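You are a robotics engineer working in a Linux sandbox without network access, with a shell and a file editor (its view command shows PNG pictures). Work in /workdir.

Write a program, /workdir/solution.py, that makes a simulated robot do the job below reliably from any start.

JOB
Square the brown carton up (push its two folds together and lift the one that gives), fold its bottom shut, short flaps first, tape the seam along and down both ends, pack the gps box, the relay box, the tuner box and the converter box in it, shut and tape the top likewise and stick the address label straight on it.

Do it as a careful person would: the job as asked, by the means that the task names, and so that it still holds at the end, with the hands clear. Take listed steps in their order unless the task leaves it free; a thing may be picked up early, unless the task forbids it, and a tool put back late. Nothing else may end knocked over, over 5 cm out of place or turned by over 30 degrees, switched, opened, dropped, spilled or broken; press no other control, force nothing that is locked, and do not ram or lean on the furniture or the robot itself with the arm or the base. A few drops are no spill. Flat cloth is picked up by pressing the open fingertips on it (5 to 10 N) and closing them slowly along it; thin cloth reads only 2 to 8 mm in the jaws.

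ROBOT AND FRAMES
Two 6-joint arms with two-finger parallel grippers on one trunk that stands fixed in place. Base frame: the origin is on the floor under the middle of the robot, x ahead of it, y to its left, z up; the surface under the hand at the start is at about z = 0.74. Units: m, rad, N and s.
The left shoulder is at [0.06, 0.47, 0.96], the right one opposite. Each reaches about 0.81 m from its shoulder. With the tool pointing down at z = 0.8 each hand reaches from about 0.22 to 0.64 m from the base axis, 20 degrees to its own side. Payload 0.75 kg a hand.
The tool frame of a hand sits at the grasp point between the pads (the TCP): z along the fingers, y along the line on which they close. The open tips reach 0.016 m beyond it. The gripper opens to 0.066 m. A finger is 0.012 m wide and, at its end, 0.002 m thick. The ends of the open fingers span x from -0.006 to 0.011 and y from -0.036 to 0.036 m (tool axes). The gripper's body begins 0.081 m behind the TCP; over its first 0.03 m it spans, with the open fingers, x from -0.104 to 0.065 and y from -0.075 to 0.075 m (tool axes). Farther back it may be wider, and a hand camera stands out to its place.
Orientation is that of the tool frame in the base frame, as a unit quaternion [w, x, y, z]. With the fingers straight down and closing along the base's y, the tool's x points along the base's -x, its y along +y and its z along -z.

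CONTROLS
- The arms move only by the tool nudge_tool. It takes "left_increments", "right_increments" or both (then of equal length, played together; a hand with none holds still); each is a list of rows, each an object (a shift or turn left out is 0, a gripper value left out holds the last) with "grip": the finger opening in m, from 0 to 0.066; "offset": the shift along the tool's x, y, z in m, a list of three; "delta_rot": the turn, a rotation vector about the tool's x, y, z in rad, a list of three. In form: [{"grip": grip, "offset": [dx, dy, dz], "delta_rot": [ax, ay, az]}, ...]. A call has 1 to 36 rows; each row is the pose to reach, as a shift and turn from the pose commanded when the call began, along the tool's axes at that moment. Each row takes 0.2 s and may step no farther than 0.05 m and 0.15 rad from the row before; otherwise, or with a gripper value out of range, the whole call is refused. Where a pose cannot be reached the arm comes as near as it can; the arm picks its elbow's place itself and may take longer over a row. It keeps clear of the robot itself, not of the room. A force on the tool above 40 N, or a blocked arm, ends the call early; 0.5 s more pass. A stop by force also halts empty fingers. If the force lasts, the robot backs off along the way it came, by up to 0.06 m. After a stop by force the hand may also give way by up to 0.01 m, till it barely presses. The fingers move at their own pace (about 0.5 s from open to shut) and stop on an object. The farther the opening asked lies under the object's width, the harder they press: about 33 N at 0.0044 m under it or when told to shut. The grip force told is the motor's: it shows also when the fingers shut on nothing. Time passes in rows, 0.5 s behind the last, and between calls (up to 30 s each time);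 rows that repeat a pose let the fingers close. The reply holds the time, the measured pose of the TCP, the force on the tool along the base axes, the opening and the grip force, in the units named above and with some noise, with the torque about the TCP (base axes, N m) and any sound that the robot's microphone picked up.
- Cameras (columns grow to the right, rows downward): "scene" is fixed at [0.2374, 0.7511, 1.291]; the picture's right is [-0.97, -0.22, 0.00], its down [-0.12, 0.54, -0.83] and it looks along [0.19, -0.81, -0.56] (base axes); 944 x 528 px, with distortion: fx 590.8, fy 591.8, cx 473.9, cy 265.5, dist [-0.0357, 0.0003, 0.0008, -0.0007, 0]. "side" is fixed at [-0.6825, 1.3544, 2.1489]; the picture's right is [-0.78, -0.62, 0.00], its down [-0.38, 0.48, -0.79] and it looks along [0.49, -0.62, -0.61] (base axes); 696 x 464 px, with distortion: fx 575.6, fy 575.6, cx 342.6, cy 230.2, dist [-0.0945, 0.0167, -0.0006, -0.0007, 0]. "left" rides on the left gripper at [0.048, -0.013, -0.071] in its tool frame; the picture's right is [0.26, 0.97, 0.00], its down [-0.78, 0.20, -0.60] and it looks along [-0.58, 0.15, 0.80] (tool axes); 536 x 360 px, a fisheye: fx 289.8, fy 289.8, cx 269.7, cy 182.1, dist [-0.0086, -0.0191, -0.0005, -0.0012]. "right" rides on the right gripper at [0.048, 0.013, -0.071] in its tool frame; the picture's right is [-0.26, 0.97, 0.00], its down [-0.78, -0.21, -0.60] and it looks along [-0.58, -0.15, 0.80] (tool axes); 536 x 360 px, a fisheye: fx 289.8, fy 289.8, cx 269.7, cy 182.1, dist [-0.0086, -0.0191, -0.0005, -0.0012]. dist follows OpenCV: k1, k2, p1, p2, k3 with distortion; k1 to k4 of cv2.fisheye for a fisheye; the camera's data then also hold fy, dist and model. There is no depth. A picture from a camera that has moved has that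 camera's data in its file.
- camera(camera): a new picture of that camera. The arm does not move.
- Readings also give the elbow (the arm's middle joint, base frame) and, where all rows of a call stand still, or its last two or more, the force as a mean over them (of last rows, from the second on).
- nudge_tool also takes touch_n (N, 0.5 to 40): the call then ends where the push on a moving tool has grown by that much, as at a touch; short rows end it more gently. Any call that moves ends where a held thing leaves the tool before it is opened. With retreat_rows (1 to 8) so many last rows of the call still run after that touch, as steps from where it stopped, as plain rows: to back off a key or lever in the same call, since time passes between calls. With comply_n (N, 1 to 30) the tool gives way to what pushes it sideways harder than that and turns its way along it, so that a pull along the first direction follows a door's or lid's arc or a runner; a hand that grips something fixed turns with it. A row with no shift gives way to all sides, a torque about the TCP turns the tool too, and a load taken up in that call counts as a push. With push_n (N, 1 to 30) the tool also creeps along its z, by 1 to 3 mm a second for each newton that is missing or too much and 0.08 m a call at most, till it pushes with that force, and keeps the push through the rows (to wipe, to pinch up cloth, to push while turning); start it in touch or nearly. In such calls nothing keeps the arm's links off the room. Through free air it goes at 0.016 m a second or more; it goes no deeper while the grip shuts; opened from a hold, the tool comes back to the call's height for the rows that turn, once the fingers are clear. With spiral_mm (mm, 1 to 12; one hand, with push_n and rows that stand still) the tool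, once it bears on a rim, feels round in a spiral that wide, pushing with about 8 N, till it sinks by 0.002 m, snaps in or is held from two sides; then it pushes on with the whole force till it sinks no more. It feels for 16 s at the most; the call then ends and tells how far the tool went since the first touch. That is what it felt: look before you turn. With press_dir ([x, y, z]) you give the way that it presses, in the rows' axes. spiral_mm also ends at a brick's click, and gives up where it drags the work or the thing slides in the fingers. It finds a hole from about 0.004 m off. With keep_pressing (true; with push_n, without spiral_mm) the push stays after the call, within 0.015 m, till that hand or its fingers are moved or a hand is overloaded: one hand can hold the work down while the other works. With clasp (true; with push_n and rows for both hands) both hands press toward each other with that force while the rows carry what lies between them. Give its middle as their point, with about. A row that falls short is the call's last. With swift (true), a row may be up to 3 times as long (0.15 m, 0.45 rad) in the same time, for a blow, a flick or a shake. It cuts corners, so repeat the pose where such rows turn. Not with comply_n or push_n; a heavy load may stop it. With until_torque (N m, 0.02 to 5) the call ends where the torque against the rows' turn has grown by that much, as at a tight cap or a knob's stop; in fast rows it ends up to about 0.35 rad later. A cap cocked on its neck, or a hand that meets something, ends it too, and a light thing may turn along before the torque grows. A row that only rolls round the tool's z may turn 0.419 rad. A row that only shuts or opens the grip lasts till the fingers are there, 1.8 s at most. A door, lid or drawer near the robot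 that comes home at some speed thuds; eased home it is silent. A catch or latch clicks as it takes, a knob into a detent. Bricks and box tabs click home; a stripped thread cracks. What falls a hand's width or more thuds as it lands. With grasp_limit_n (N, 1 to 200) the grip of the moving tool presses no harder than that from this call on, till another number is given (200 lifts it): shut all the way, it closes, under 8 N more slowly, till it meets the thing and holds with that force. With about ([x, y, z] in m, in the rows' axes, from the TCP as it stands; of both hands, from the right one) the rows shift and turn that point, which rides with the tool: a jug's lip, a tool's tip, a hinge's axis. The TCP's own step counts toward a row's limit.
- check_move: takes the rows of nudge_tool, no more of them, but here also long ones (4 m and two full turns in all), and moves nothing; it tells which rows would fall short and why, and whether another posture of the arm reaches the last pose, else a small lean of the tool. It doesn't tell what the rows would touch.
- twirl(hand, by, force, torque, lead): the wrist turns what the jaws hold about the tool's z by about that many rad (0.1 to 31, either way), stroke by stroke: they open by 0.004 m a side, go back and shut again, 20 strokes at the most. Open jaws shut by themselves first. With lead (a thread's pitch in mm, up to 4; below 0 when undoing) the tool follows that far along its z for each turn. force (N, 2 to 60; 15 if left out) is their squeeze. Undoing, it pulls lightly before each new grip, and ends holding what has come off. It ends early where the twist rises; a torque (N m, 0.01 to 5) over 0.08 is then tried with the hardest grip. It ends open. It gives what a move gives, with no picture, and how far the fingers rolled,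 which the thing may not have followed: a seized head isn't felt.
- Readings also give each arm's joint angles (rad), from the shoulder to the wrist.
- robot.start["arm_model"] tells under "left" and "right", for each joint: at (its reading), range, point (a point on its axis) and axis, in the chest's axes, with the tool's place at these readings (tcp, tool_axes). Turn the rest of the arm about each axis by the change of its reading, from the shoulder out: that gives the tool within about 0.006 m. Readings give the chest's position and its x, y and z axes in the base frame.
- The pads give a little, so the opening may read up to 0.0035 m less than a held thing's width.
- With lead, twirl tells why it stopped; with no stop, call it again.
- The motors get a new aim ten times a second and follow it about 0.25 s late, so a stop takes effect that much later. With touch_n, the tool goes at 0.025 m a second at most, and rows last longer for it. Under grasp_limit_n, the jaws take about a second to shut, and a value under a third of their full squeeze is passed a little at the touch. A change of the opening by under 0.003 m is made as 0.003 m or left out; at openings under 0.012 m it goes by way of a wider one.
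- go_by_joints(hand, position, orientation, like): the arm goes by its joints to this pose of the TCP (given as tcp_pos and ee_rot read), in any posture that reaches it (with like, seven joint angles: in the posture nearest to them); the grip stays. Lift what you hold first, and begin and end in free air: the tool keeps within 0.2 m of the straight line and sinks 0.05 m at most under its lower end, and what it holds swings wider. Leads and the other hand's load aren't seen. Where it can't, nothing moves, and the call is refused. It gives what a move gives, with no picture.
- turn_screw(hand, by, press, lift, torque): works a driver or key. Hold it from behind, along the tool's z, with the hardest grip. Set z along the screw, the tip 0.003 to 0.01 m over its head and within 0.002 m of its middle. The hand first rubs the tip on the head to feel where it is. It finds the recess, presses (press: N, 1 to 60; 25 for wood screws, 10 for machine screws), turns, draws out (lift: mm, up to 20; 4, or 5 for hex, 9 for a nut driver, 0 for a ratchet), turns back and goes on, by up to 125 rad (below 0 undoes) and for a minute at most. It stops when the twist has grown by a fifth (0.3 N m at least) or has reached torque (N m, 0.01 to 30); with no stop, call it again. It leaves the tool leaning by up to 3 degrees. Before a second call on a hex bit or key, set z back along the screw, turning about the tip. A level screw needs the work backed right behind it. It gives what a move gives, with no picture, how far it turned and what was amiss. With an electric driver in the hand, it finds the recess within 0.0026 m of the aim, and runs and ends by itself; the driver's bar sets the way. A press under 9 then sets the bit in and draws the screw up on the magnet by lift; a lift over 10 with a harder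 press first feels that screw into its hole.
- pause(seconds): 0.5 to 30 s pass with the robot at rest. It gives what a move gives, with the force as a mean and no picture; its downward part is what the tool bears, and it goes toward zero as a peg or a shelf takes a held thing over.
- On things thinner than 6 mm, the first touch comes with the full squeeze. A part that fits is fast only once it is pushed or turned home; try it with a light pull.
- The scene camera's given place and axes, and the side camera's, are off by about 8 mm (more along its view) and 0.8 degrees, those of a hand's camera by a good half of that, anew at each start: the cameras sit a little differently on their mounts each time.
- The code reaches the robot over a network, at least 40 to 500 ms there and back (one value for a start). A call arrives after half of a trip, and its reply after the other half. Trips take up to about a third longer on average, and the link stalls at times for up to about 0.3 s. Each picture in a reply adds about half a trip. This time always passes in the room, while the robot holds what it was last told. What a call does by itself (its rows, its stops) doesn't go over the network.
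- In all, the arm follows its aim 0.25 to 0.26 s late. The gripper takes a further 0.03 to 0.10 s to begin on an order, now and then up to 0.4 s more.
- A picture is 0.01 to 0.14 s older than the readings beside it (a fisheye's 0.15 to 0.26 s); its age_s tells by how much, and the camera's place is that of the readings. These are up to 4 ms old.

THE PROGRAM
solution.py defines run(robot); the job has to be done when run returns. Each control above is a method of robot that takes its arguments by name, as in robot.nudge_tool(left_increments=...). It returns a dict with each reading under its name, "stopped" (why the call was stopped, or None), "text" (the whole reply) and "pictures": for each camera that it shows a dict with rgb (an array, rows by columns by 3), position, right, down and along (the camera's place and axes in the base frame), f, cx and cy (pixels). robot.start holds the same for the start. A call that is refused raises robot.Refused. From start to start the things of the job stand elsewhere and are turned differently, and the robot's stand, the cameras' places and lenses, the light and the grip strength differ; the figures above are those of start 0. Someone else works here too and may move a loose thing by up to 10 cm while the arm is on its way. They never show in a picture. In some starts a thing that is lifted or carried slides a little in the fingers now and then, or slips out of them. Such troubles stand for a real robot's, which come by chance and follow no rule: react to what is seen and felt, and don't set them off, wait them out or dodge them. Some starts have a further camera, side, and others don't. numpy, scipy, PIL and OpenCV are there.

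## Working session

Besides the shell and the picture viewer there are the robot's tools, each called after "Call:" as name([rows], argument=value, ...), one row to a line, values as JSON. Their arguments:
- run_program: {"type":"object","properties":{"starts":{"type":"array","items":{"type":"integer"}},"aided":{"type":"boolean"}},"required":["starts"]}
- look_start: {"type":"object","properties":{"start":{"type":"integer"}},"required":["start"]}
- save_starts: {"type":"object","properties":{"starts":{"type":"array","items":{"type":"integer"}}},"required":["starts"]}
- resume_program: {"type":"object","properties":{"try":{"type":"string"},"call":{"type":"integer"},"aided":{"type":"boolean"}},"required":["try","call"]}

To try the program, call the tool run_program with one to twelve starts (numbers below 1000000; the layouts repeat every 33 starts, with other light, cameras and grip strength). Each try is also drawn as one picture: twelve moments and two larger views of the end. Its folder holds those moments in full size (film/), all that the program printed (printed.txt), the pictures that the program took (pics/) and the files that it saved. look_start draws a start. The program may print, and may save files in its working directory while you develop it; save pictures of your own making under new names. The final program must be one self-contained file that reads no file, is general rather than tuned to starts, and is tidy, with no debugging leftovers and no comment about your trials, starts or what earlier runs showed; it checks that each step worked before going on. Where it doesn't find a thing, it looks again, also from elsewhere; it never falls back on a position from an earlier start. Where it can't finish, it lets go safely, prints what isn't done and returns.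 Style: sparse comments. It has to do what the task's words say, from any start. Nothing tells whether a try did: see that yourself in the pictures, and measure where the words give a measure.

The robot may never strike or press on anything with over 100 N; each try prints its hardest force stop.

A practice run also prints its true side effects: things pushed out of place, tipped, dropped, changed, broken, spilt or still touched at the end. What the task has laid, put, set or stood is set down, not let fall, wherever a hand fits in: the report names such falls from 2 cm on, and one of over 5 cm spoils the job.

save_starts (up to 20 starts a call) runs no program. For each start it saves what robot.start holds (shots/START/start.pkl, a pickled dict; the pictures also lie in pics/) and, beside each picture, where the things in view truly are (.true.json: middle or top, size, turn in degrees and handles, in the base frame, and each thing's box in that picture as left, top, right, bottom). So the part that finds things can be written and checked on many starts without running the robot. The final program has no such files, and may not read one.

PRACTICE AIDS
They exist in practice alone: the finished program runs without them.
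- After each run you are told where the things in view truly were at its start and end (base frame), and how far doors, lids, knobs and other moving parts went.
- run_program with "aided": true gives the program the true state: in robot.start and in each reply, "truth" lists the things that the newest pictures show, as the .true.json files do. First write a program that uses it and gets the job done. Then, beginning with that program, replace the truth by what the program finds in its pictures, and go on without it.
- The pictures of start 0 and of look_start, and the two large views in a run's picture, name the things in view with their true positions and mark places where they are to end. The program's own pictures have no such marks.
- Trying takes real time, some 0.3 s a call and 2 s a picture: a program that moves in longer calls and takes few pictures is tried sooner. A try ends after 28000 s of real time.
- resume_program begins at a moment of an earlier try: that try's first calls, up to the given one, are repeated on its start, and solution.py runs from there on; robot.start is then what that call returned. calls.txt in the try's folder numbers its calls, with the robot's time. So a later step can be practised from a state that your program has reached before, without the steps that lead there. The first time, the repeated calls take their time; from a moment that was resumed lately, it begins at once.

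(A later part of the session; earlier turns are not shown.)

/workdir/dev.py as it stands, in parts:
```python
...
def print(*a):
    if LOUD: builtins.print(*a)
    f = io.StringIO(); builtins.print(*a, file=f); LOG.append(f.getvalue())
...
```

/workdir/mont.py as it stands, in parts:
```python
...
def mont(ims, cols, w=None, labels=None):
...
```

```bash
cd /workdir; for s in 64 65 66 67 69 70 71 72 74 75 76 77; do echo -n "$s: "; W=110 C=1100 ./lg 144 $s "cover|STOP|Letting|NONE|MOVED|Not done|TRULY|thud|EXTRA"; done
```

```text
64:  cover 9999999999999; cover 9999910108899; cover 9999999998899;

65:  cover 9299999998999; find shut bottom: NONE (261 .27 .82) err 9,-3,2 0.9 TRULY shut bottom; find shut bottom: NONE (230 .25 .74) err 10,1,2 1.0 TRULY shut bottom; find shut bottom: NONE (255 .27 .74) err -7,-6,-2 1.6 TRULY shut bottom; cover 9999999999999; cover 9999903007699;EXTRA row 17 (row 17: the arm can't take that pose from this posture; short by 0.01 m and 0.105 rad); cover 9999999998899;

66:  cover 9999999999999;MOVED 299 tuner box [0.456, 0.355, 0.756] -81.0 [0.359, 0.345, 0.756] -81.0 0.12;Letting go: the fingers missed the tuner box; cover 9999999998899;

67:  cover 9999999999999;Letting go: the relay box does not go down into the carton;Letting go: the relay box does not go down into the carton;Letting go: the relay box does not go down into the carton;

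69:  cover 9999999999999;MOVED 247 gps box [0.491, 0.372, 0.76] 149.0 [0.455, 0.357, 0.76] 146.0 0.05;Letting go: the fingers missed the gps box; cover 9999999998999;

70:  cover 9999999999999; cover 9999999999999;

71:  find gps box: NONE (368 .29 .78) err 4,336,-8 50.1 TRULY gps box FAR; cover 9999999999999; cover 9999999999899;

72:  cover 9999999999999;MOVED 274 relay box [0.592, 0.414, 0.757] 72.0 [0.578, 0.35, 0.757] 78.0 0.06;Letting go: the fingers missed the relay box; cover 9999999999999;

74:  cover 9999999997799; cover 9999999996599;

75:  cover 9999899996699; cover 9999999996699;

76:  cover 9999999008899;STOP 220 nudge_tool stopped in row 20 (right hand): the held thing left the tool; the commanded pose is now th;EXTRA the held thing left the tool; the commanded pose is now the measured one;Letting go: stopped in row 20 (right hand): the held thing left the tool; the commanded pose is now the measur;MOVED 226 red tape gun [0.469, -0.294, 0.769] -4.0 [0.69, -0.218, 0.769] -76.0 0.22; cover 9999999007799; find tape gun: NONE (-14 .06 .00 .00) err -289,12,0 -67.9 TRULY tape gun FAR; find tape gun: NONE (-0 .00 .00 .00) err 45,-302,0 62.5 TRULY tape gun FAR;Letting go: the right hand cannot reach [ 0.619 -0.183 0.938]; cover 9999999008899; find tape gun: NONE (-16 .05 .00 .00) err -278,15,0 -69.7 TRULY tape gun FAR; find tape gun: NONE (-1 .05 .00 .00) err 72,-299,0 61.6 TRULY tape gun FAR;Letting go: the right hand cannot reach [ 0.616 -0.184 0.938]; cover 9999999008899;Not done: the tape does not cover all of the bottom's seam and ends.; find tape gun: NONE (-41 .10 .63 .16) err -82,9,0 33.9 TRULY tape gun FAR; find tape gun: NONE (2 .16 .00 .00) err 126,-284,0 58.

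77:  cover 9999999999999; cover 9999901009999; cover 9999999999999;
```

```bash
cd /workdir; grep -n "def tape_cover" -A32 model.py; ls runs/144_start76; cat tl; for s in 64 65 76 77; do echo "== $s"; ./tl 144 $s | cut -c1-900; done
```

```text
176:def tape_cover(views, F, rim):
177-    """By how many degrees the hue is redder than the card beside it, along the seam and down both ends. Glare leaves that as it is."""
178-    places = [(y, 0.002) for y in np.linspace(-0.1, 0.1, 9)] + list(product((-0.1135, 0.1135), (-0.009, -0.027)))
179-    across = np.r_[np.linspace(-0.01, 0.01, 8), np.linspace(0.046, 0.062, 4), -np.linspace(0.046, 0.062, 4)]
180-    spots = vec(*((x, y, rim + z) for y, z in places for x in across))
181-    faces, cover = np.array(carton(rim, 0, 90, 90).faces), 0
182-    for view in views:
183-        pixels = view.project(apply(F, spots))[None]
184-        seen = (sample(view.free, pixels)[0] > 0.9) & unhidden(spots, faces, (inv(F) @ view.frame)[:3, 3])
185-        steps = -np.diff(np.median(sample(blurred(np.float32(view.rgb), 1), pixels).reshape(-1, 2, 8, 3), 2) ** 2.2)
186-        tape, beside = np.degrees(np.arctan2(steps[..., 0], steps[..., 1])).T
187-        cover = np.maximum(cover, (tape - beside) * (seen.reshape(-1, 16).mean(1) > 0.7))
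188-    return cover
189-
190-
191-def colour_inside(view, F, colour):
192-    """The share of the open carton's inside that shows this colour."""
193-    spots = dots(level(0.06, 0.095, 0.03), np.linspace(0, 1, 30), np.linspace(0, 1, 45))
194-    seen = unhidden(spots, np.array(carton(TOP, 0).faces), (inv(F) @ view.frame)[:3, 3])
195-    shown = sample(paint(view, colour), view.project(apply(F, spots))[None])[0]
196-    return np.mean((shown > (0.7 if colour in ("red", "orange") else 0.03)) & seen)
197-
198-
199-def label_near(views, L, droop):
200-    found = fit(views, label_shape, L, (0.025, 0.025, 0.004, droop, droop, 0.3))
201-    return found.pose if found.support[0] > 0.3 and found.support[1] > 0.4 else None
calls.txt
film
film.png
finds.pkl
log.txt
pics
printed.txt
solution.py
states.pkl
#!/bin/bash
grep -E "^T |held [-0-9.]+ r|gripped|NONE|thud|EXTRA|STOP|cover|^\[" runs/$1_start$2/log.txt | sed -E 's/^T //; s/ \[[0-9]+ t.*//; s/  +/ /g; s/rip/R/g; s/, R/R/g; s/ $//; s/ \[[0-9. ]+\]//; s/stick /s/; s/ x-?[0-9]+ F[-0-9]+,[-0-9]+//; s/ +w2/ w/' | cut -c1-${W:-110} | tr '\n' ';' | cut -c1-${C:-2000}; echo
== 64
gRped 22.3 33.0 lean 5;nose -111,-339,13 r-1,2,0 w1.7;seat -111,-337,13 r-1,3,0 w1.7;seat -112,-336,13 r-1,3,0 w1.7;seat -112,-337,12 r-1,3,1 w2.0;seat -111,-337,13 r-1,3,2 w2.0;hang -165,-286,124 r1,2,0 w1.7; held -12.9 r0.2,2.2;hover (-140,50) 12,-139,49 r0,2,0 w1.7;at (-140,-38) -2,-138,-38 r0,2,0 w1.7;s3.0 (-128,-41) -2,-126,-40 r0,2,0 w1.7 R;up (-128,-34) -3,-126,-35 r0,2,0 w1.7 R;up (-127,-22) -3,-126,-23 r-1,2,0 w1.7;up (-127,-7) -3,-127,-10 r-1,1,1 w1.7 R;edge (-113,23) -2,-112,23 r-1,2,0 w1.7; held -10.8 r-0.5,1.2;over (-96,24) -2,-96,25 r0,2,0 w1.7;land (-96,12) -2,-95,14 r-1,2,0 w1.7 R;quarter (-55,11) -2,-55,14 r-1,2,0 w1.7 RR; held -8.1 r-0.8,0.1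;along (-9,11) -2,-10,14 r0,1,0 w1.7;end (96,10) 0,100,14 r-1,2,-1 w1.7 RR;round (139,-6) -2,144,-3 r-1,1,0 w1.7;s3.0 (122,-9) -1,127,-6 r-1,2,0 w1.7 R;down (122,-15) -2,127,-13 r-1,1,0 w1.7;down (122,-24) -2,126,-24 r-1,1,-1 w1.7 R;

== 65
gRped 22.3 32.7 lean 10;nose -23,-382,13 r1,1,0 w1.7;seat -29,-374,13 r0,0,-1 w1.7;seat -26,-375,14 r1,1,0 w1.7;seat -26,-374,13 r-1,1,1 w2.0;seat -26,-373,13 r0,0,2 w2.3;hang -83,-322,126 r1,1,-1 w1.7; held -0.7 r0.4,1.2;hover (-140,46) 4,-145,47 r0,2,0 w1.7;at (-140,-40) -2,-144,-39 r0,2,-1 w1.7;s3.0 (-121,-38) -3,-125,-37 r0,2,0 t88 w1.7;s4.2 (-120,-38) -2,-126,-35 r0,2,-1 t88 w1.7;s5.4 (-119,-36) -4,-126,-34 r-1,1,-1 t87 w1.7 R;up (-115,-27) 1,-125,-26 r0,2,0 t87 w1.7 R;up (-114,-13) 2,-124,-12 r0,2,-1 t87 w1.7;up (-113,0) -1,-123,1 r0,1,0 t87 w1.7 R;edge (-103,25) -4,-108,28 r0,1,-1 t88 w1.7 R; held 0.3 r-0.3,0.1;over (-94,22) -9,-98,24 r-1,1,0 t88 w1.7;land (-90,12) -18,-90,15 r-1,1,0 w1.7;quarter (-50,13) -17,-48,15 r-1,1,-1 w1.7; held 0.9 r-0.3,-0.4;along (-4,12) -13,-5,15 r-2,1,0 w1.7;end (100,12) -7,105,14 r0,0,-1 w1.7 RR;round (143,-4) 0,146,-4 r0,0,0 w1.7;s3.0 (122,-8) 0,126,

== 76
gRped 23.2 19.6 lean 8;nose -5,-360,14 r1,4,0 w2.0;seat -5,-353,13 r0,4,-1 w2.0;seat -6,-354,14 r1,4,0 w2.0;seat -6,-355,14 r1,4,2 w2.2;seat -7,-355,13 r1,4,4 w2.7;hang -59,-310,127 r2,5,-1 w2.0; held -18.1 r-0.1,5.8;hover (-142,48) 19,-146,53 r1,7,0 w2.0;at (-139,-38) 0,-143,-36 r0,7,0 w2.0;s3.0 (-121,-40) -2,-127,-38 r0,6,0 w2.0 R;up (-121,-31) -2,-125,-28 r-1,6,0 w2.0 R;up (-120,-20) -1,-126,-17 r0,6,0 w2.0;up (-120,-5) -1,-126,-4 r0,6,1 w2.0 R;edge (-104,22) -3,-108,26 r0,5,0 w2.0 R; held -15.2 r-0.1,4.2;over (-93,22) -4,-93,29 r0,4,0 w2.0;land (-87,8) -3,-88,14 r2,4,0 w2.0;land (-81,9) 4,-84,14 r3,5,0 w2.0;quarter (-50,9) 2,-49,14 r1,5,0 w2.0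 RR; held -14.8 r0.6,2.9;along (-2,9) 1,-3,14 r2,4,0 w2.0;end (103,9) 1,104,15 r2,4,0 w2.0 R;round (144,-6) 4,150,-8 r0,3,-1 w2.0;s3.0 (121,-9) 1,127,-9 r0,3,0 w2.0 R;down (122,-16) 1,126,-17 r0,3,0 w2.0 R;down (121,-30) 0,126,-30 r0,2,0 w2.0;do

== 77
gRped 22.3 25.3 lean 4;nose -65,-386,13 r-1,-1,0 w1.7;seat -66,-387,14 r-1,-1,1 w1.7;seat -66,-387,14 r-1,-1,1 w1.7;seat -67,-387,13 r-1,-1,1 w1.7;seat -65,-387,14 r-1,0,3 w2.0;hang -122,-336,121 r-1,-1,0 w1.7; held -13.2 r1.3,-0.2;hover (-140,49) 15,-138,50 r0,0,1 w1.7;at (-140,-38) 0,-137,-38 r1,0,0 w1.7;s3.0 (-129,-42) -3,-126,-40 r0,-1,0 w1.7 R;up (-129,-35) -1,-126,-37 r0,0,1 w1.7 R;up (-129,-22) 0,-126,-24 r1,0,1 w1.7;up (-128,-10) -1,-126,-9 r0,0,1 w1.7 R;edge (-114,21) -3,-113,20 r0,-1,1 w1.7 R; held -10.9 r-1.0,-0.8;over (-95,22) -1,-95,21 r3,0,0 w1.7;land (-95,16) 0,-97,14 r-1,-1,0 w1.7;quarter (-54,15) 1,-57,14 r0,-1,0 w1.7 RR; held -7.4 r-1.4,-2.2;along (-13,15) 2,-15,14 r0,-1,0 w1.7;end (98,16) 4,96,15 r-1,-2,0 w1.7 RR;round (142,-8) 5,137,-5 r-1,-1,0 w1.7;s3.0 (130,-8) 2,127,-7 r0,-1,-1 w1.7 R;down (131,-17) 5,127,-16 r0,-1,-1 w1.7;down (131,-24) 5,127,-22 r0,-1,0 w1.7 R;do
```

```bash
cd /workdir; grep -n "cover" runs/144_start76/log.txt | head; sed -n 1,400p runs/144_start76/log.txt | cut -c1-170 | sed -n '/^T nose/,/Letting/p' | head -90; ls runs/144_start76/pics | head -80 | tr '\n' ' '
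```

```text
86:   cover 9999999008899
98:   cover 9999999007799
107:   cover 9999999008899
116:   cover 9999999008899
117:Not done: the tape does not cover all of the bottom's seam and ends.
T nose -5,-360,14 r1,4,0 x-7 F-2,-7  w22.0 
T seat -5,-353,13 r0,4,-1 x-7 F0,1  w22.0 
T seat -6,-354,14 r1,4,0 x-7 F1,4  w22.0 
T seat -6,-355,14 r1,4,2 x-6 F0,3  w22.2 
T seat -7,-355,13 r1,4,4 x-5 F0,4  w22.7 
T hang -59,-310,127 r2,5,-1 x-7 F0,-9  w22.0 
gun up [151 t312] l3,-2,3 F0,0,26 r-1,-2,2 F1,0,-9 |
   find shut bottom: ok (707 .49 .84) err 7,2,-1 1.3
   held -18.1 r-0.1,5.8 [0.75 0.64]
T hover (-142,48) 19,-146,53 r1,7,0 x-9 F2,-3  w22.0 
T at (-139,-38) 0,-143,-36 r0,7,0 x-8 F3,-2  w22.0 
T stick 3.0 (-121,-40) -2,-127,-38 r0,6,0 x-9 F-6,-8  w22.0 rip
T up (-121,-31) -2,-125,-28 r-1,6,0 x-8 F-6,-9  w22.0 rip
T up (-120,-20) -1,-126,-17 r0,6,0 x-9 F-7,-8  w22.0 
T up (-120,-5) -1,-126,-4 r0,6,1 x-7 F-7,-8  w22.0 rip
T edge (-104,22) -3,-108,26 r0,5,0 x-8 F-2,-8  w22.0 rip
   find shut bottom: ok (640 .52 .89) err 7,5,-1 1.3
   held -15.2 r-0.1,4.2 [0.92 0.58]
T over (-93,22) -4,-93,29 r0,4,0 x-5 F0,-6  w22.0 
T land (-87,8) -3,-88,14 r2,4,0 x-4 F1,-2  w22.0 
T land (-81,9) 4,-84,14 r3,5,0 x-4 F-2,1  w22.0 
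T quarter (-50,9) 2,-49,14 r1,5,0 x-4 F-1,3  w22.0 rip, rip
   find shut bottom: ok (474 .43 .71) err 8,5,-1 1.7
   held -14.8 r0.6,2.9 [0.89 0.81]
T along (-2,9) 1,-3,14 r2,4,0 x-3 F-1,3  w22.0 
T end (103,9) 1,104,15 r2,4,0 x-4 F-2,-1  w22.0 rip
T round (144,-6) 4,150,-8 r0,3,-1 x0 F-4,-2  w22.0 
T stick 3.0 (121,-9) 1,127,-9 r0,3,0 x0 F9,-8  w22.0 rip
T down (122,-16) 1,126,-17 r0,3,0 x2 F7,-1  w22.0 rip
T down (121,-30) 0,126,-30 r0,2,0 x0 F6,-2  w22.0 
T down (120,-44) -1,127,-45 r0,3,-1 x0 F10,-8  w22.0 rip
T off (132,-36) -3,138,-31 r2,3,0 x-3 F3,-7  w22.0 
T cut (159,65) -3,163,70 r1,4,0 x-2 F3,-6  w22.0 snap
lying [192 t404] r3,0,1 F0,0,0 |
   find taped bottom: ok (1200 .51 .83 .71) (464 .27 .79) (553 .27 .79) err 7,5,0 1.7
seen taped bottom [199 t418] l-2,-3,-1 F-2,4,-1 r3,1,1 F-1,-3,-2 |
   cover 9999999008899
   find shut bottom: ok (456 .47 .71) err 7,5,-1 1.5
seen shut bottom [208 t436] l4,-3,5 F-1,2,26 r3,2,3 F2,3,2 |
   find tape gun: ok (624 .89 .96 .75) err 5,13,0 1.1
   find tape gun: ok (608 .91 .68 .57) err 7,12,0 1.1
gripped 23.2 19.8 lean 8 [219 t457] l3,-2,5 F-1,0,27 r-4,-3,-1 F-4,-1,2 |
STOP 220 nudge_tool stopped in row 20 (right hand): the held thing left the tool; the commanded pose is now the measured one ['make_bottom', 'close', 'fetch_gun', 'move',
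EXTRA the held thing left the tool; the commanded pose is now the measured one
Letting go: stopped in row 20 (right hand): the held thing left the tool; the commanded pose is now the measured one
000_left.json 000_left.png 000_right.json 000_right.png 000_scene.json 000_scene.png 000_side.json 000_side.png 005_left.json 005_left.png 006_right.json 006_right.png 010_left.json 010_left.png 011_right.json 011_right.png 015_left.json 015_left.png 016_right.json 016_right.png 020_left.json 020_left.png 021_right.json 021_right.png 024_left.json 024_left.png 025_right.json 025_right.png 029_left.json 029_left.png 030_right.json 030_right.png 034_left.json 034_left.png 035_right.json 035_right.png 038_left.json 038_left.png 039_right.json 039_right.png 043_left.json 043_left.png 044_right.json 044_right.png 047_left.json 047_left.png 048_right.json 048_right.png 052_left.json 052_left.png 053_right.json 053_right.png 062_left.json 062_left.png 063_right.json 063_right.png 067_left.json 067_left.png 068_right.json 068_right.png 095_left.json 095_left.png 096_right.json 096_right.png 114_left.json 114_left.png 115_right.json 115_right.png 129_left.json 129_left.png 130_right.json 130_right.png 142_left.json 142_left.png 143_right.json 143_right.png 159_right.json 159_right.png 162_right.json 162_right.png 
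```

```bash
cd /workdir; ls runs/144_start76/pics | grep png | sed -n '35,60p' | tr '\n' ' '; cat mont.py | head -30; cat runs/144_start76/printed.txt | tail -30 | cut -c1-200
```

```text
129_left.png 130_right.png 142_left.png 143_right.png 159_right.png 162_right.png 169_right.png 182_left.png 194_left.png 202_left.png 230_left.png 231_right.png 234_left.png 235_right.png 241_right.png 244_right.png 251_right.png 266_left.png 267_right.png 270_left.png 271_right.png 276_right.png 279_right.png 283_right.png 286_right.png 294_left.png import cv2, numpy as np, sys
def mont(ims, cols, w=None, labels=None):
    out=[]
    for i,im in enumerate(ims):
        if isinstance(im,str): im=cv2.imread(im)
        if w: im=cv2.resize(im,(w,int(im.shape[0]*w/im.shape[1])),interpolation=cv2.INTER_AREA if w<im.shape[1] else cv2.INTER_CUBIC)
        im=im.copy()
        if labels: cv2.putText(im,str(labels[i]),(5,20),0,0.6,(0,255,255),2)
        out.append(im)
    H=max(i.shape[0] for i in out); W=max(i.shape[1] for i in out)
    rows=(len(out)+cols-1)//cols
    M=np.zeros((rows*H,cols*W,3),np.uint8)
    for k,im in enumerate(out):
        M[(k//cols)*H:(k//cols)*H+im.shape[0],(k%cols)*W:(k%cols)*W+im.shape[1]]=im
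    return M
   find taped top: AJAR TOP (246 .27 .90 .00) (1233 .60 .90) (555 .28 .88) err 7,4,-1 1.4 TRULY tucked top
seen ajar top [581 t1076] l-3,-1,-1 F-2,3,-1 r0,1,-1 F-1,-3,-2 | ktf=53 ftf=53
['465,run', '1862,run', '1824,make_top', '1609,close'] <run_path>.Failed: the tape does not hold the top shut
```

```bash
cd /workdir; python3 -c "
from mont import *
import glob
d='runs/144_start76/pics/'
print(sorted(x.split('/')[-1] for x in glob.glob(d+'2[0-4]*.png')))
fs=['194_left','202_left','230_left','231_right','234_left','235_right']
cv2.imwrite('/tmp/m.png',mont([d+f+'.png' for f in fs],3,536,fs))
"
```

```text
['202_left.png', '230_left.png', '231_right.png', '234_left.png', '235_right.png', '241_right.png', '244_right.png']
```

View /tmp/m.png

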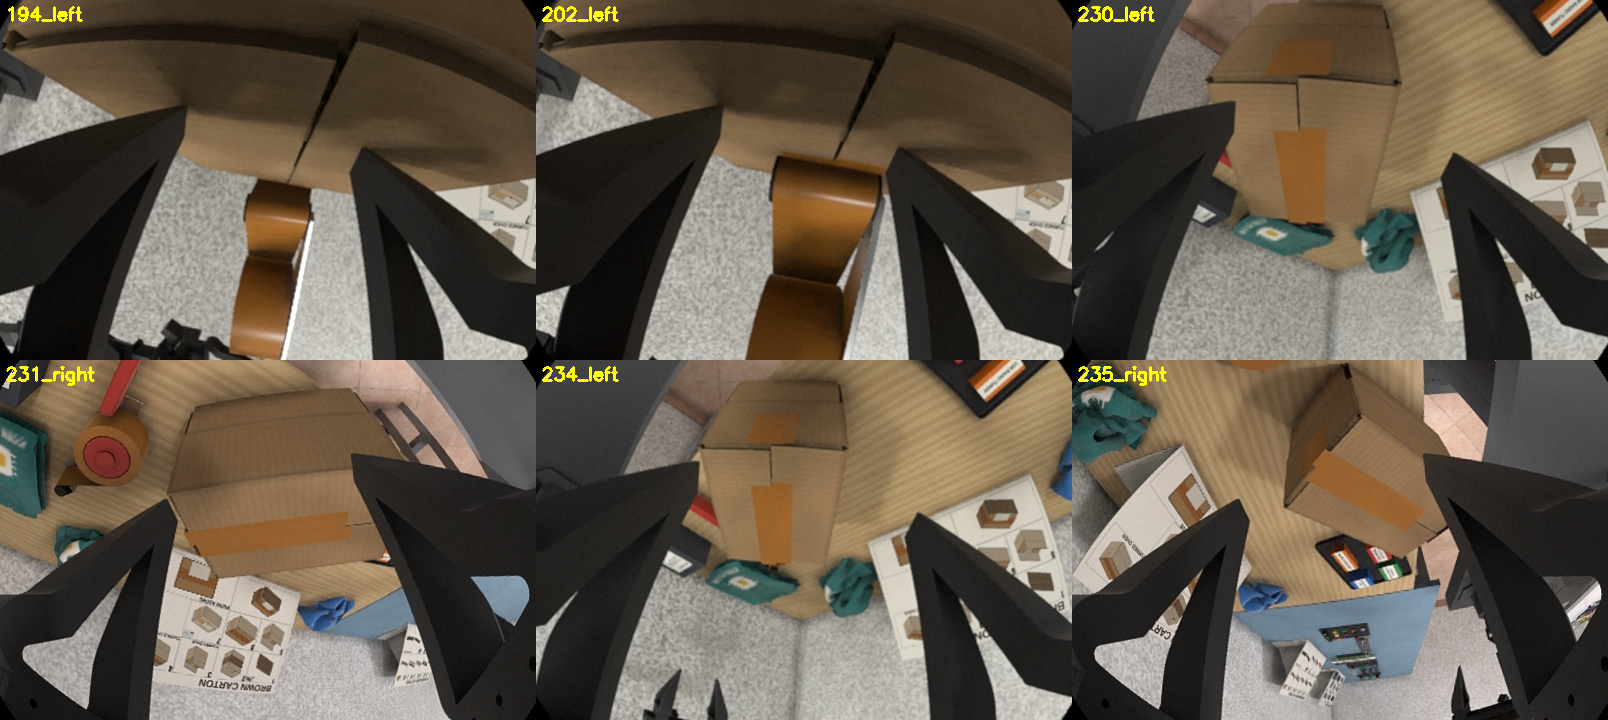

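```bash
cd /workdir; for s in 64 65 66 67 69 70 71 72 74 75 76 77; do echo "== $s"; grep -E "^T (quarter|along|end|round)|cover|gripped" runs/144_start$s/log.txt | sed -E 's/^T //; s/ \[[0-9]+ t.*//; s/  +/ /g' | cut -c1-90; done
```

```text
== 64
gripped 22.3 33.0 lean 5
quarter (-55,11) -2,-55,14 r-1,2,0 x-3 F-1,2 w21.7 rip, rip
along (-9,11) -2,-10,14 r0,1,0 x-4 F-1,4 w21.7 
end (96,10) 0,100,14 r-1,2,-1 x-6 F-1,0 w21.7 rip, rip
round (139,-6) -2,144,-3 r-1,1,0 x-6 F-4,-2 w21.7 
 cover 9999999999999
gripped 22.3 33.0 lean 5
quarter (-54,9) -2,-61,14 r-1,-6,1 x-4 F-1,-2 w21.7 rip
along (-7,9) -3,-12,14 r0,-6,1 x-4 F0,1 w21.7 
end (100,7) -6,97,14 r-2,-6,0 x-7 F-2,-2 w21.7 snap
round (141,-4) -2,141,2 r0,-6,1 x-7 F-3,-3 w21.7 
 cover 9999910108899
gripped 22.3 33.4 lean 5
quarter (-56,11) -2,-61,14 r0,2,0 x-3 F-1,1 w21.7 rip
along (-11,11) -3,-19,14 r0,2,1 x-3 F-1,6 w21.7 
end (93,11) -3,89,14 r-2,2,0 x-4 F-1,3 w21.7 rip, rip
round (139,-6) -2,136,-3 r-1,2,0 x-6 F-3,-2 w21.7 rip
 cover 9999999998899
== 65
gripped 22.3 32.7 lean 10
quarter (-50,13) -17,-48,15 r-1,1,-1 x-1 F-1,1 w21.7 
along (-4,12) -13,-5,15 r-2,1,0 x-1 F-1,6 w21.7 
end (100,12) -7,105,14 r0,0,-1 x-1 F-3,0 w21.7 rip, rip
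round (143,-4) 0,146,-4 r0,0,0 x1 F-5,-3 w21.7 
 cover 9299999998999
gripped 22.9 33.3 lean 10
quarter (-53,12) -3,-51,14 r0,0,-1 x0 F-2,3 w21.7 rip
along (-8,13) -1,-7,14 r1,0,0 x0 F-2,6 w21.7 
end (95,13) -1,98,14 r1,-1,-1 x0 F-3,3 w21.7 rip, rip, rip
round (144,-6) -3,148,-6 r0,-1,0 x1 F-4,-2 w21.7 
 cover 9999999999999
gripped 22.9 32.7 lean 10
quarter (-52,11) -5,-52,14 r-1,1,-1 x-1 F-1,-2 w21.7 rip
along (-8,11) -8,-7,14 r-1,1,-1 x-2 F-1,1 w21.7 
end (100,10) -5,102,14 r1,1,0 x-2 F-2,0 w21.7 snap
round (143,2) 3,146,4 r0,1,0 x0 F-3,-2 w21.7 
 cover 9999903007699
gripped 22.6 32.8 lean 10
quarter (-55,15) -3,-57,15 r0,2,0 x1 F-1,2 w21.7 rip, rip
along (-10,15) -6,-13,15 r-1,1,0 x3 F-1,4 w21.7 
end (92,16) -4,91,14 r0,1,0 x3 F-2,2 w21.7 rip, rip
round (140,-2) -3,137,-1 r0,1,0 x5 F-4,-2 w21.7 
 cover 9999999998899
== 66
gripped 22.6 32.7 lean 6
quarter (-58,16) -1,-63,14 r0,1,0 x1 F0,3 w21.8 rip
along (-13,15) 1,-17,14 r1,0,0 x1 F-2,8 w21.8 
end (93,14) 2,89,14 r-1,0,0 x1 F-2,3 w21.8 rip, rip
round (139,-7) 1,135,-7 r-1,1,0 x6 F-5,-3 w21.8 
 cover 9999999999999
gripped 22.6 32.8 lean 6
quarter (-56,13) 0,-62,14 r0,0,-1 x0 F-1,2 w21.8 rip
along (-12,12) -4,-21,13 r-2,-1,0 x0 F0,6 w21.8 
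end (94,12) -3,87,14 r-1,-1,0 x0 F-2,4 w21.8 rip, rip
round (139,-6) -2,135,-4 r-1,-1,0 x4 F-3,-2 w21.8 rip
 cover 9999999998899
== 67
gripped 22.4 33.4 lean 5
quarter (-55,17) -1,-54,13 r-2,3,0 x2 F-1,6 w21.7 rip, rip
along (-11,17) -2,-11,13 r-2,3,0 x2 F-1,7 w21.7 
end (90,17) 1,91,14 r-1,3,0 x1 F-2,3 w21.7 rip, rip
round (139,-6) -3,139,-6 r0,3,0 x1 F-5,-2 w21.7 
 cover 9999999999999
== 69
gripped 22.1 29.6 lean 4
quarter (-57,17) -5,-57,14 r0,0,0 x3 F-2,4 w21.8 rip, rip
along (-13,16) 1,-14,14 r0,0,0 x2 F-1,8 w21.8 
end (93,17) 2,92,14 r-2,0,0 x4 F-3,4 w21.8 rip, rip
round (139,-7) 2,136,-11 r-1,0,0 x2 F-5,-2 w21.8 
 cover 9999999999999
gripped 22.1 28.5 lean 4
quarter (-56,14) -3,-58,14 r-2,0,1 x1 F0,2 w21.8 rip, rip
along (-12,15) -3,-15,14 r-2,0,1 x2 F-1,6 w21.8 
end (91,15) 0,89,14 r-1,0,0 x2 F-2,4 w21.8 rip, rip
round (140,-5) -1,139,-9 r-1,0,0 x2 F-4,-2 w21.8 
 cover 9999999998999
== 70
gripped 23.0 26.1 lean 8
quarter (-55,11) -5,-58,14 r0,0,0 x-1 F-1,4 w21.9 rip
along (-10,11) -3,-14,13 r-1,0,0 x0 F-1,5 w21.9 
end (94,10) 0,92,14 r0,0,0 x-1 F-2,2 w21.9 rip, rip
round (140,-6) 0,141,-4 r0,-1,0 x0 F-4,-2 w21.9 
 cover 9999999999999
gripped 23.0 25.5 lean 8
quarter (-55,13) -1,-58,14 r-1,0,0 x1 F0,2 w21.9 rip
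along (-6,13) 3,-10,14 r1,0,0 x1 F-1,6 w21.9 
end (96,12) 3,94,14 r0,0,0 x0 F-2,2 w21.9 rip, rip
round (143,-6) 7,141,-5 r-1,0,-1 x2 F-4,-2 w21.9 
 cover 9999999999999
== 71
gripped 22.4 33.2 lean 5
quarter (-56,14) -3,-59,14 r-2,2,1 x0 F-1,3 w21.8 rip
along (-12,12) -3,-13,14 r-1,3,0 x-1 F-2,5 w21.8 
end (93,14) -2,92,14 r-1,2,0 x0 F-3,4 w21.8 rip, rip
round (138,-6) 1,138,-5 r0,2,0 x1 F-4,-2 w21.8 
 cover 9999999999999
gripped 22.4 32.2 lean 5
quarter (-56,11) -1,-62,14 r-2,2,1 x-1 F-2,1 w21.8 rip
along (-11,11) -1,-16,14 r-1,1,1 x-1 F-2,4 w21.8 
end (97,12) 0,94,14 r-2,1,0 x-1 F-3,2 w21.8 rip, rip
round (141,-7) 5,140,-5 r0,1,0 x0 F-4,-2 w21.8 
 cover 9999999999899
== 72
gripped 22.8 32.9 lean 8
quarter (-55,11) -6,-60,14 r1,0,1 x-2 F-2,2 w21.8 rip
along (-10,12) -1,-16,14 r3,0,1 x-2 F-1,5 w21.8 
end (94,10) -2,91,14 r1,0,0 x-3 F-3,0 w21.8 rip, rip
round (138,-7) -3,140,-3 r0,-1,1 x0 F-4,-1 w21.8 
 cover 9999999999999
gripped 22.8 33.3 lean 8
quarter (-53,12) 3,-59,14 r2,0,1 x0 F-1,2 w21.8 rip
along (-9,12) 2,-14,14 r1,-1,1 x-1 F-2,7 w21.8 
end (96,11) 2,92,14 r1,-2,1 x-1 F-3,3 w21.8 rip, rip
round (140,-7) 0,140,-2 r0,-2,0 x0 F-5,-2 w21.8 rip
 cover 9999999999999
== 74
gripped 22.7 31.2 lean 6
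quarter (-54,13) -3,-56,14 r-3,1,0 x0 F-1,3 w21.8 rip, rip
along (-12,13) 1,-13,14 r1,1,0 x-1 F-1,7 w21.8 
end (95,13) 2,95,14 r1,1,0 x-1 F-4,2 w21.8 rip, rip
round (140,-8) 0,141,-5 r-1,1,0 x-2 F-5,-2 w21.8 
 cover 9999999997799
gripped 22.6 31.3 lean 6
quarter (-55,12) -2,-57,15 r-2,2,0 x-1 F-2,1 w21.8 rip, rip
along (-9,12) -2,-14,13 r-1,1,1 x0 F-1,5 w21.8 
end (94,12) -1,92,14 r0,1,0 x-1 F-1,2 w21.8 rip, rip
round (139,-5) 0,138,-4 r-1,1,0 x-2 F-2,-2 w21.8 
 cover 9999999996599
== 75
gripped 21.8 32.1 lean 4
quarter (-58,10) -8,-56,15 r0,1,1 x-1 F-2,3 w21.8 rip, rip
along (-11,11) -5,-11,15 r-1,1,1 x0 F-1,4 w21.8 
end (95,11) -2,98,15 r1,0,1 x0 F-2,2 w21.8 rip, rip
round (141,-3) 2,141,-7 r0,1,0 x3 F-4,-2 w21.8 
 cover 9999899996699
gripped 22.2 33.0 lean 4
quarter (-57,11) -3,-60,14 r-1,-2,1 x0 F-1,2 w21.8 rip
along (-11,12) -3,-14,14 r-1,-2,1 x0 F-1,5 w21.8 
end (91,12) 1,91,14 r-1,-2,1 x1 F-2,3 w21.8 rip, rip
round (140,-5) 1,140,-5 r0,-2,0 x3 F-4,-2 w21.8 
 cover 9999999996699
== 76
gripped 23.2 19.6 lean 8
quarter (-50,9) 2,-49,14 r1,5,0 x-4 F-1,3 w22.0 rip, rip
along (-2,9) 1,-3,14 r2,4,0 x-3 F-1,3 w22.0 
end (103,9) 1,104,15 r2,4,0 x-4 F-2,-1 w22.0 rip
round (144,-6) 4,150,-8 r0,3,-1 x0 F-4,-2 w22.0 
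 cover 9999999008899
gripped 23.2 19.8 lean 8
 cover 9999999007799
 cover 9999999008899
 cover 9999999008899
Not done: the tape does not cover all of the bottom's seam and ends.
== 77
gripped 22.3 25.3 lean 4
quarter (-54,15) 1,-57,14 r0,-1,0 x0 F-1,3 w21.7 rip, rip
along (-13,15) 2,-15,14 r0,-1,0 x0 F-1,6 w21.7 
end (98,16) 4,96,15 r-1,-2,0 x0 F-1,1 w21.7 rip, rip
round (142,-8) 5,137,-5 r-1,-1,0 x2 F-3,-2 w21.7 
 cover 9999999999999
gripped 22.3 25.8 lean 4
quarter (-54,6) 0,-55,14 r3,3,0 x-7 F0,0 w21.7 
along (-9,7) 0,-11,14 r0,3,0 x-6 F0,2 w21.7 
end (97,7) -1,97,14 r1,3,0 x-6 F-2,-1 w21.7 snap
round (140,-7) 5,146,-4 r0,3,-1 x-6 F-2,-2 w21.7 
 cover 9999901009999
gripped 22.3 26.2 lean 4
quarter (-57,14) 3,-62,14 r0,4,1 x0 F-2,3 w22.0 rip
along (-13,14) 3,-15,14 r0,3,0 x0 F-1,5 w22.0 
end (92,13) 0,89,14 r-1,3,0 x0 F-2,3 w22.0 rip, rip
round (139,-8) 2,135,-6 r-1,3,0 x0 F-3,-2 w22.0 
 cover 9999999999999
```

```bash
cd /workdir; cat core.py | sed -n 95,370p
```

```text
def gap(A, B):
    return norm(A[:3, 3] - B[:3, 3]), norm(rotvec(A[:3, :3].T @ B[:3, :3]))


def pointing(azimuth, pitch, roll=0):
    """Tool attitude; at roll 0 the jaws close level and the camera is underneath."""
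    return Rz(azimuth) @ Ry(pitch + 90) @ Rz(roll)


def tips_at(p, R, side=0.0):
    """Tool pose that puts the finger ends, or a point `side` along the jaws from them, at p."""
    return pose(p - R @ vec(0, side, TIP), R)


# -------------------------------------------------------------- kinematics

SIDE = {"left": -1, "right": 1}
SHOULDER = {"left": vec(0.06, 0.47, 0.96), "right": vec(0.06, -0.47, 0.96)}
UPPER, FORE, HAND, REACH = np.hypot(0.3, 0.05955), 0.3, 0.1997, 0.6
CRANK = np.arctan2(0.05955, 0.3)
LOW = vec(-3.05, -1.81, 0.04, -3.05, -1.83, -3.05)
HIGH = vec(3.05, 1.22, 3.10, 3.05, 2.19, 3.05)
TIP, OPEN = 0.016, 0.066
# How the soft joints come to rest beside their aim: a fixed part, and a part for each N m of the arm's weight.
SAG = np.array([[0, 3.2, 3.3, 0, -1, 0], [0, 1.38, 0.91, 10, 8, 0]]) / 1000
DRAG = np.array([[2, 2.7, 3.7, 1.8, 2.4, 2], [0, 0.93, 0.71, 1.4, 2.2, 6]]) / 1000
STIFF = vec(70, 240, 225, 80, 190, 10)
NO_PUSH = np.zeros(3)


def forward(hand, q):
    s, d = SIDE[hand], np.degrees(q)
    waist = Rz(s * d[0])
    elbow = SHOULDER[hand] + UPPER * waist @ vec(np.sin(q[1] + CRANK), 0, np.cos(q[1] + CRANK))
    fore = waist @ Ry(d[1] + d[2] - 90)
    R = fore @ Rx(s * d[3]) @ Ry(d[4]) @ Rx(s * d[5]) @ Ry(90)
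    return pose(elbow + FORE * fore[:, 0] + HAND * R[:, 2], R)


def inverse(hand, T, flip=1):
    s, R = SIDE[hand], T[:3, :3]
    w = T[:3, 3] - HAND * R[:, 2] - SHOULDER[hand]
    d = norm(w)
    if not 0.08 < d < UPPER + FORE - 0.002:
        return None
    yaw = np.arctan2(w[1], w[0])
    q1 = np.arccos(w[2] / d) - np.arccos((UPPER ** 2 + d * d - FORE ** 2) / (2 * UPPER * d)) - CRANK
    q2 = np.pi + CRANK - np.arccos((UPPER ** 2 + FORE ** 2 - d * d) / (2 * UPPER * FORE))
    M = (Rz(np.degrees(yaw)) @ Ry(np.degrees(q1 + q2) - 90)).T @ R @ Ry(-90)
    return vec(s * yaw, q1, q2, s * np.arctan2(flip * M[1, 0], -flip * M[2, 0]),
               flip * np.arccos(np.clip(M[0, 0], -1, 1)), s * np.arctan2(flip * M[0, 1], flip * M[0, 2]))


def jacobian(hand, q, point):
    """How a point that rides with the tool moves with each joint."""
    def tips(q):
        return apply(forward(hand, q), point)
    return np.column_stack([(tips(q + d) - tips(q - d)) / 2e-4 for d in 1e-4 * np.eye(6)])


def own_weight(hand, q):
    upper, fore = 6.3 * np.sin(q[1] + CRANK), 2.9 * np.sin(q[1] + q[2])
    return vec(0, upper + fore, fore, 0, 0, 0) - 9.3 * jacobian(hand, q, (0, 0, -0.11))[2]


class Arm:
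    """One arm. Poses are true ones: the readings corrected by `offsets` and `shift`."""

    def __init__(self, hand):
        self.hand = hand
        self.offsets, self.shift = np.zeros(6), np.zeros(3)
        self.trim, self.slip, self.push = np.zeros(6), np.zeros(6), NO_PUSH
        self.working, self.burden, self.grip = vec(0, 0, TIP), None, OPEN
        self.mount = self.read = self.aim = self.sent = self.width = self.squeeze = None

    def true_pose(self, q):
        return shifted(forward(self.hand, q + self.offsets), self.shift)

    def postures(self, T, flip=0):
        found = [inverse(self.hand, shifted(T, -self.shift), f) for f in ((flip,) if flip else (1, -1))]
        found = [q - self.offsets for q in found if q is not None]
        return [q for q in found if np.all(q > LOW + 0.02) and np.all(q < HIGH - 0.02)]

    def leaned(self, T):
        """Where the wrist would be too far out, the tool leans a little about its working point."""
        point = apply(T, self.working)
        out, lever = point - self.shift - SHOULDER[self.hand], T[:3, :3] @ (self.working + vec(0, 0, HAND))
        most = (out @ out + lever @ lever - REACH ** 2) / (2 * norm(out) * norm(lever))
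        excess = np.arccos(np.clip(unit(out) @ unit(lever), -1, 1)) - np.arccos(np.clip(most, -1, 1))
        return pose(point, rot(unit(np.cross(lever, out)) * min(excess, 0.3))) @ shifted(T, -point) if excess > 0 else T

    def need(self, T, near=(0, 0, 0, 0, 0, 0), flip=0):
        found = self.postures(self.leaned(T), flip)
        if not found:
            raise Failed("the %s hand cannot reach %s" % (self.hand, T[:3, 3].round(3)))
        return min(found, key=lambda q: norm(q - near))

    def follow(self, T, last):
        """The next joints on a path. Where the wrist is nearly straight, the attitude yields a little."""
        q = self.need(T, last)
        if np.abs(q - last).max() < 0.2:
            return q

        def miss(x):
            D = inv(T) @ self.true_pose(x)
            return np.r_[D[:3, 3] + (D[:3, :3] - np.eye(3)) @ self.working, 0.03 * rotvec(D[:3, :3]), 0.002 * (x - last)]
        fit = least_squares(miss, np.clip(last, LOW + 0.02, HIGH - 0.02), bounds=(LOW, HIGH), max_nfev=8)
        if norm(fit.fun[:6]) > 0.005:
            raise Failed("the %s wrist would pass its limit" % self.hand)
        return fit.x

    @property
    def at(self):
        return self.true_pose(self.read)

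    @property
    def goal(self):
        return self.true_pose(self.aim)

    @property
    def lag(self):
        return self.goal[:3, 3] - self.at[:3, 3]

    def holds(self, width):
        return abs(self.width - width) < 0.006 and self.squeeze > 2

    def command(self, q, push=NO_PUSH):
        """The pose to send so that the arm stands at q and bears on the work with `push`."""
        self.slip = np.clip(self.slip + (q - self.aim) / 0.004, -1, 1)
        self.aim, self.push = q, push
        torque = jacobian(self.hand, q, self.working).T @ push if push.any() else 0
        if self.burden:
            weight, centre = self.burden
            torque = torque + jacobian(self.hand, q, centre)[2] * weight
        weight = own_weight(self.hand, q)
        drag = (DRAG[0] + DRAG[1] * np.abs(weight - torque)) * self.slip
        return forward(self.hand, q - SAG[0] - SAG[1] * weight + drag + self.trim + torque / STIFF)

    def increments(self, steps):
        rows, base = [], inv(self.sent)
        for self.sent, grip in steps:
            step = base @ self.sent
            rows.append({"offset": step[:3, 3].tolist(), "delta_rot": rotvec(step[:3, :3]).tolist()})
            if grip is not None and grip != self.grip:
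                rows[-1]["grip"] = self.grip = float(np.clip(grip, 0, OPEN))
        return rows


Way = namedtuple("Way", "pose grip push", defaults=(None, NO_PUSH))


class Bot:
    def __init__(self, robot):
        self.robot, self.put_back = robot, None
        self.arm = {h: Arm(h) for h in HANDS}
        self.left, self.right = self.arm["left"], self.arm["right"]
        self.take(robot.start)
        for h in HANDS:
            self.sync(h)

    def take(self, reply):
        self.reply = reply
        for h, arm in self.arm.items():
            arm.read = np.delete(reply[h + "_joint angles"], 2)
            arm.width, arm.squeeze = reply[h + "_gripper_width"], reply[h + "_gripper_force"]
            arm.force = np.array(reply[h + "_ft_force"])  #D

    def sync(self, hand):
        """Rows count from the commanded pose, so give the arm a known one where it stands."""
        arm = self.arm[hand]
        arm.aim, arm.slip, arm.trim, arm.grip = arm.read, np.zeros(6), np.zeros(6), arm.width
        arm.sent = arm.command(arm.read)
        x, y, z, w = Rotation.from_matrix(arm.sent[:3, :3]).as_quat().tolist()
        try:
            self.take(self.robot.go_by_joints(hand=hand, position=arm.sent[:3, 3].tolist(), orientation=[w, x, y, z],
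                                              like=np.insert(arm.read, 2, 0).tolist()))
        except self.robot.Refused:
            arm.sent = forward(hand, arm.read)

    def play(self, rows, **options):
        """rows: for each hand, equally many (joints, grip, push)."""
        arms = [self.arm[h] for h in rows]
        steps, last = [], [arm.sent for arm in arms]
        for row in zip(*rows.values()):
            poses = [arm.command(q, push) for arm, (q, _, push) in zip(arms, row)]
            parts = 1 + int((np.array(list(map(gap, last, poses))) / (0.049, 0.148)).max())
            steps += [[(blend(A, B, (k + 1) / parts), grip) for A, B, (_, grip, _) in zip(last, poses, row)] for k in range(parts)]
            last = poses
        for first in range(0, len(steps), 36):
            call = {arm.hand + "_increments": arm.increments(part) for arm, part in zip(arms, zip(*steps[first:first + 36]))}
            try:
                self.take(self.robot.nudge_tool(**call, **options))
                why = self.reply["stopped"] or next((k for k in self.reply if "out of reach" in k), None)
            except self.robot.Refused as refusal:
                why = refusal
            if why:
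                for h in rows:
                    self.sync(h)
                raise Stopped(why)
        for h in rows:
            arm = self.arm[h]
            if abs(arm.aim[3] - arm.read[3]) > 1:
                arm.aim = arm.need(arm.goal, arm.read)

    def swing(self, flips={}, **paths):
        """Through free air, joint by joint; flips may tell for a hand which way its wrist is to bend."""
        for speed in (0.15, 0.1, 0.06):
            try:
                return self.move(speed, True, flips, **paths)
            except Stopped:
                if speed < 0.1:
                    raise

    def move(self, speed=0.17, by_joints=False, flips={}, hold=1, squeeze=None, **paths):
        """Each hand gets a pose, a Way or a list of them; the hands pass their waypoints together."""
        paths = {h: [w if isinstance(w, Way) else Way(w) for w in (p if isinstance(p, list) else [p])]
                 for h, p in paths.items()}
        rows = {h: [(self.arm[h].aim, self.arm[h].grip, self.arm[h].push)] for h in paths}
        for k in range(max(map(len, paths.values()))):
            ends = {h: p[min(k, len(p) - 1)] for h, p in paths.items()}
            far, turn = np.max([gap(self.arm[h].true_pose(rows[h][-1][0]), w.pose) for h, w in ends.items()], axis=0)
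            steps = 12 if by_joints else 1 + int(max(far / 0.02, turn / 0.06))
            legs = {h: self.leg(self.arm[h], rows[h][-1][0], w.pose, steps, by_joints, flips.get(h, 0))
                    for h, w in ends.items()}
            clock = np.cumsum([0, *np.max([self.pace(self.arm[h], legs[h], speed) for h in paths], axis=0)])
            n = max(1, int(clock[-1] + 0.95)) + max(int(norm(w.push - rows[h][-1][2]) / 3) for h, w in ends.items())
            for h, w in ends.items():
                _, grip, push = rows[h][-1]
                wider = 0 if w.grip is None else w.grip - grip
                for t in np.arange(1, n + 1) / n:
                    q = vec(*(np.interp(t * clock[-1], clock, joint) for joint in legs[h].T))
                    rows[h].append((q, grip + wider * t, push + (w.push - push) * t))
        self.play({h: r[1:] + r[-1:] * hold for h, r in rows.items()}, **({"grasp_limit_n": squeeze} if squeeze else {}))

    @staticmethod
    def leg(arm, q, T, steps, by_joints, flip):
        if by_joints:
            qs = np.linspace(q, arm.need(T, q / 3, flip), steps + 1)
            tips = np.array([forward(arm.hand, q)[:3, 3] for q in qs]) - SHOULDER[arm.hand]
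            dip = np.linspace(tips[0, 2], tips[-1, 2], steps + 1) - tips[:, 2]
            qs[:, 1] -= np.maximum(dip, 0) / norm(tips[:, :2], axis=1)
            return qs
        qs, start = [q], arm.true_pose(q)
        for k in range(steps):
            qs.append(arm.follow(blend(start, T, (k + 1) / steps), qs[-1]))
        return np.array(qs)

    @staticmethod
    def pace(arm, qs, speed):
        """Rows for each step of a leg. Far out the arm droops, and must go slowly so as not to count as blocked."""
        Ts = np.array([forward(arm.hand, q) for q in qs])
        far, turn = np.transpose([gap(a, b) for a, b in zip(Ts, Ts[1:])])
        rise = np.diff(Ts[:, 2, 3]) / (far + 1e-9)
        droop = vec(*(own_weight(arm.hand, q)[1] for q in qs[1:])) ** 2 * (0.00023 if arm.burden else 0.00016)
        speed = np.clip((0.05 - droop * (0.6 + 0.4 * rise)) / 0.25, 0.02, speed)
        return np.max([far / (0.2 * speed), turn / 0.11, np.abs(np.diff(qs, axis=0)).max(1) / 0.2], axis=0) + 1e-6

    def settle(self, *hands, tol=0.001):
        """In free air, trim away what is left between aim and reading."""
        for _ in range(2):
            arms = [self.arm[h] for h in hands if norm(self.arm[h].lag) > tol]
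            for arm in arms:
                arm.trim = np.clip(arm.trim + 0.8 * (arm.aim - arm.read), -0.03, 0.03)
            if arms:
                self.play({arm.hand: [(arm.aim, None, NO_PUSH)] * 2 for arm in arms})

    def bear(self, hand, push, reach=0.02):
        """Press on what the hand touches, following it by up to `reach` where it gives way."""
        arm, way, gone = self.arm[hand], unit(push), 0.0
        for _ in range(4):
            step = min(-arm.lag @ way, reach - gone)
            if abs(step) < 0.001 and np.allclose(arm.push, push):
                break
            gone += step
            self.move(speed=0.05, **{hand: Way(shifted(arm.goal, way * step), push=push)})
```

```bash
cd /workdir; grep -n "def gs" -A22 dev.py aid.py | cut -c1-200 | head -40
```

```text
aid.py:37:def gs(b, tag, rim):
aid.py-38-    if DRY: return
aid.py-39-    if not any(t['name'] == 'red tape gun' for t in b.robot.fresh): print('T', tag, b.reply.get('heard', '')); return
aid.py-40-    B = shifted(true_carton()[1], UP * rim); t = TRUTH['brown carton']
aid.py-41-    G = gun_truth((b.right.at @ inv(b.held))[:3, :3], 1); L = inv(B) @ G; D = inv(b.right.at @ inv(GRASP)) @ G; f = B[:3, :3].T @ b.right.force
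aid.py-42-    print('T', tag, '%d,%d,%d' % tuple((L[:3, 3] * 1000).round()), 'r%d,%d,%d' % tuple(np.degrees(rotvec(D[:3, :3])).round()), 'x%d' % (D[0, 3] * 1000), 'F%d,%d' % tuple(f[1:].round()),
aid.py-43-          '' if t['tilt'] in (89, 90) else 't%d' % t['tilt'], 'w%.1f' % (b.right.width * 1000), b.reply.get('heard', ''))
aid.py-44-def box_show(name):
aid.py-45-    if TRUTH: t = TRUTH[name]; print('   at', (apply(inv(true_carton()[1]), t['centre']) * 1000).round(), t['yaw'], t['tilt'])
aid.py-46-def label_show(t='', B=np.eye(4)):
aid.py-47-    if TRUTH: l = TRUTH['address label']; print('   label', t, (apply(inv(B), l['centre']) * 1000).round(), 'yaw %.0f' % (l['yaw'] - heading(B[:3, 0])), l['tilt'], (vec(*l['foot_top_z']) - B
aid.py-48-def look(b, *hands):
aid.py-49-    v = _look(b, *hands); f = traceback.extract_stack()[-2]; FINDS.append(('look', v, (f.name, b.robot.n), None, None, dict(TRUTH))); return v
aid.py-50-_cover = tape_cover
aid.py-51-def tape_cover(views, F, rim):
aid.py-52-    if DRY: return np.ones(13) * 9
aid.py-53-    c = _cover(views, F, rim); print('   cover', ''.join('%d' % min(9, x) for x in c)); FINDS.append(('cover', views, (F, rim), c, None, dict(TRUTH))); return c
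aid.py-54-_inside, _near = colour_inside, label_near
aid.py-55-def colour_inside(view, F, colour):
aid.py-56-    c = {k.colour: _inside(view, F, k.colour) for k in BOXES.values()}; print('   inside', colour, *('%s %.3f' % kv for kv in c.items())); return c[colour]
aid.py-57-def label_near(views, L, droop):
aid.py-58-    if DRY: return L
aid.py-59-    F = _near(views, L, droop); D = inv(L) @ FITS[-1].pose; print('   labelfit', FITS[-1].support.round(2), (D[:3, 3] * 1000).round(), np.degrees(rotvec(D[:3, :3])).round()); FINDS.append(('
```

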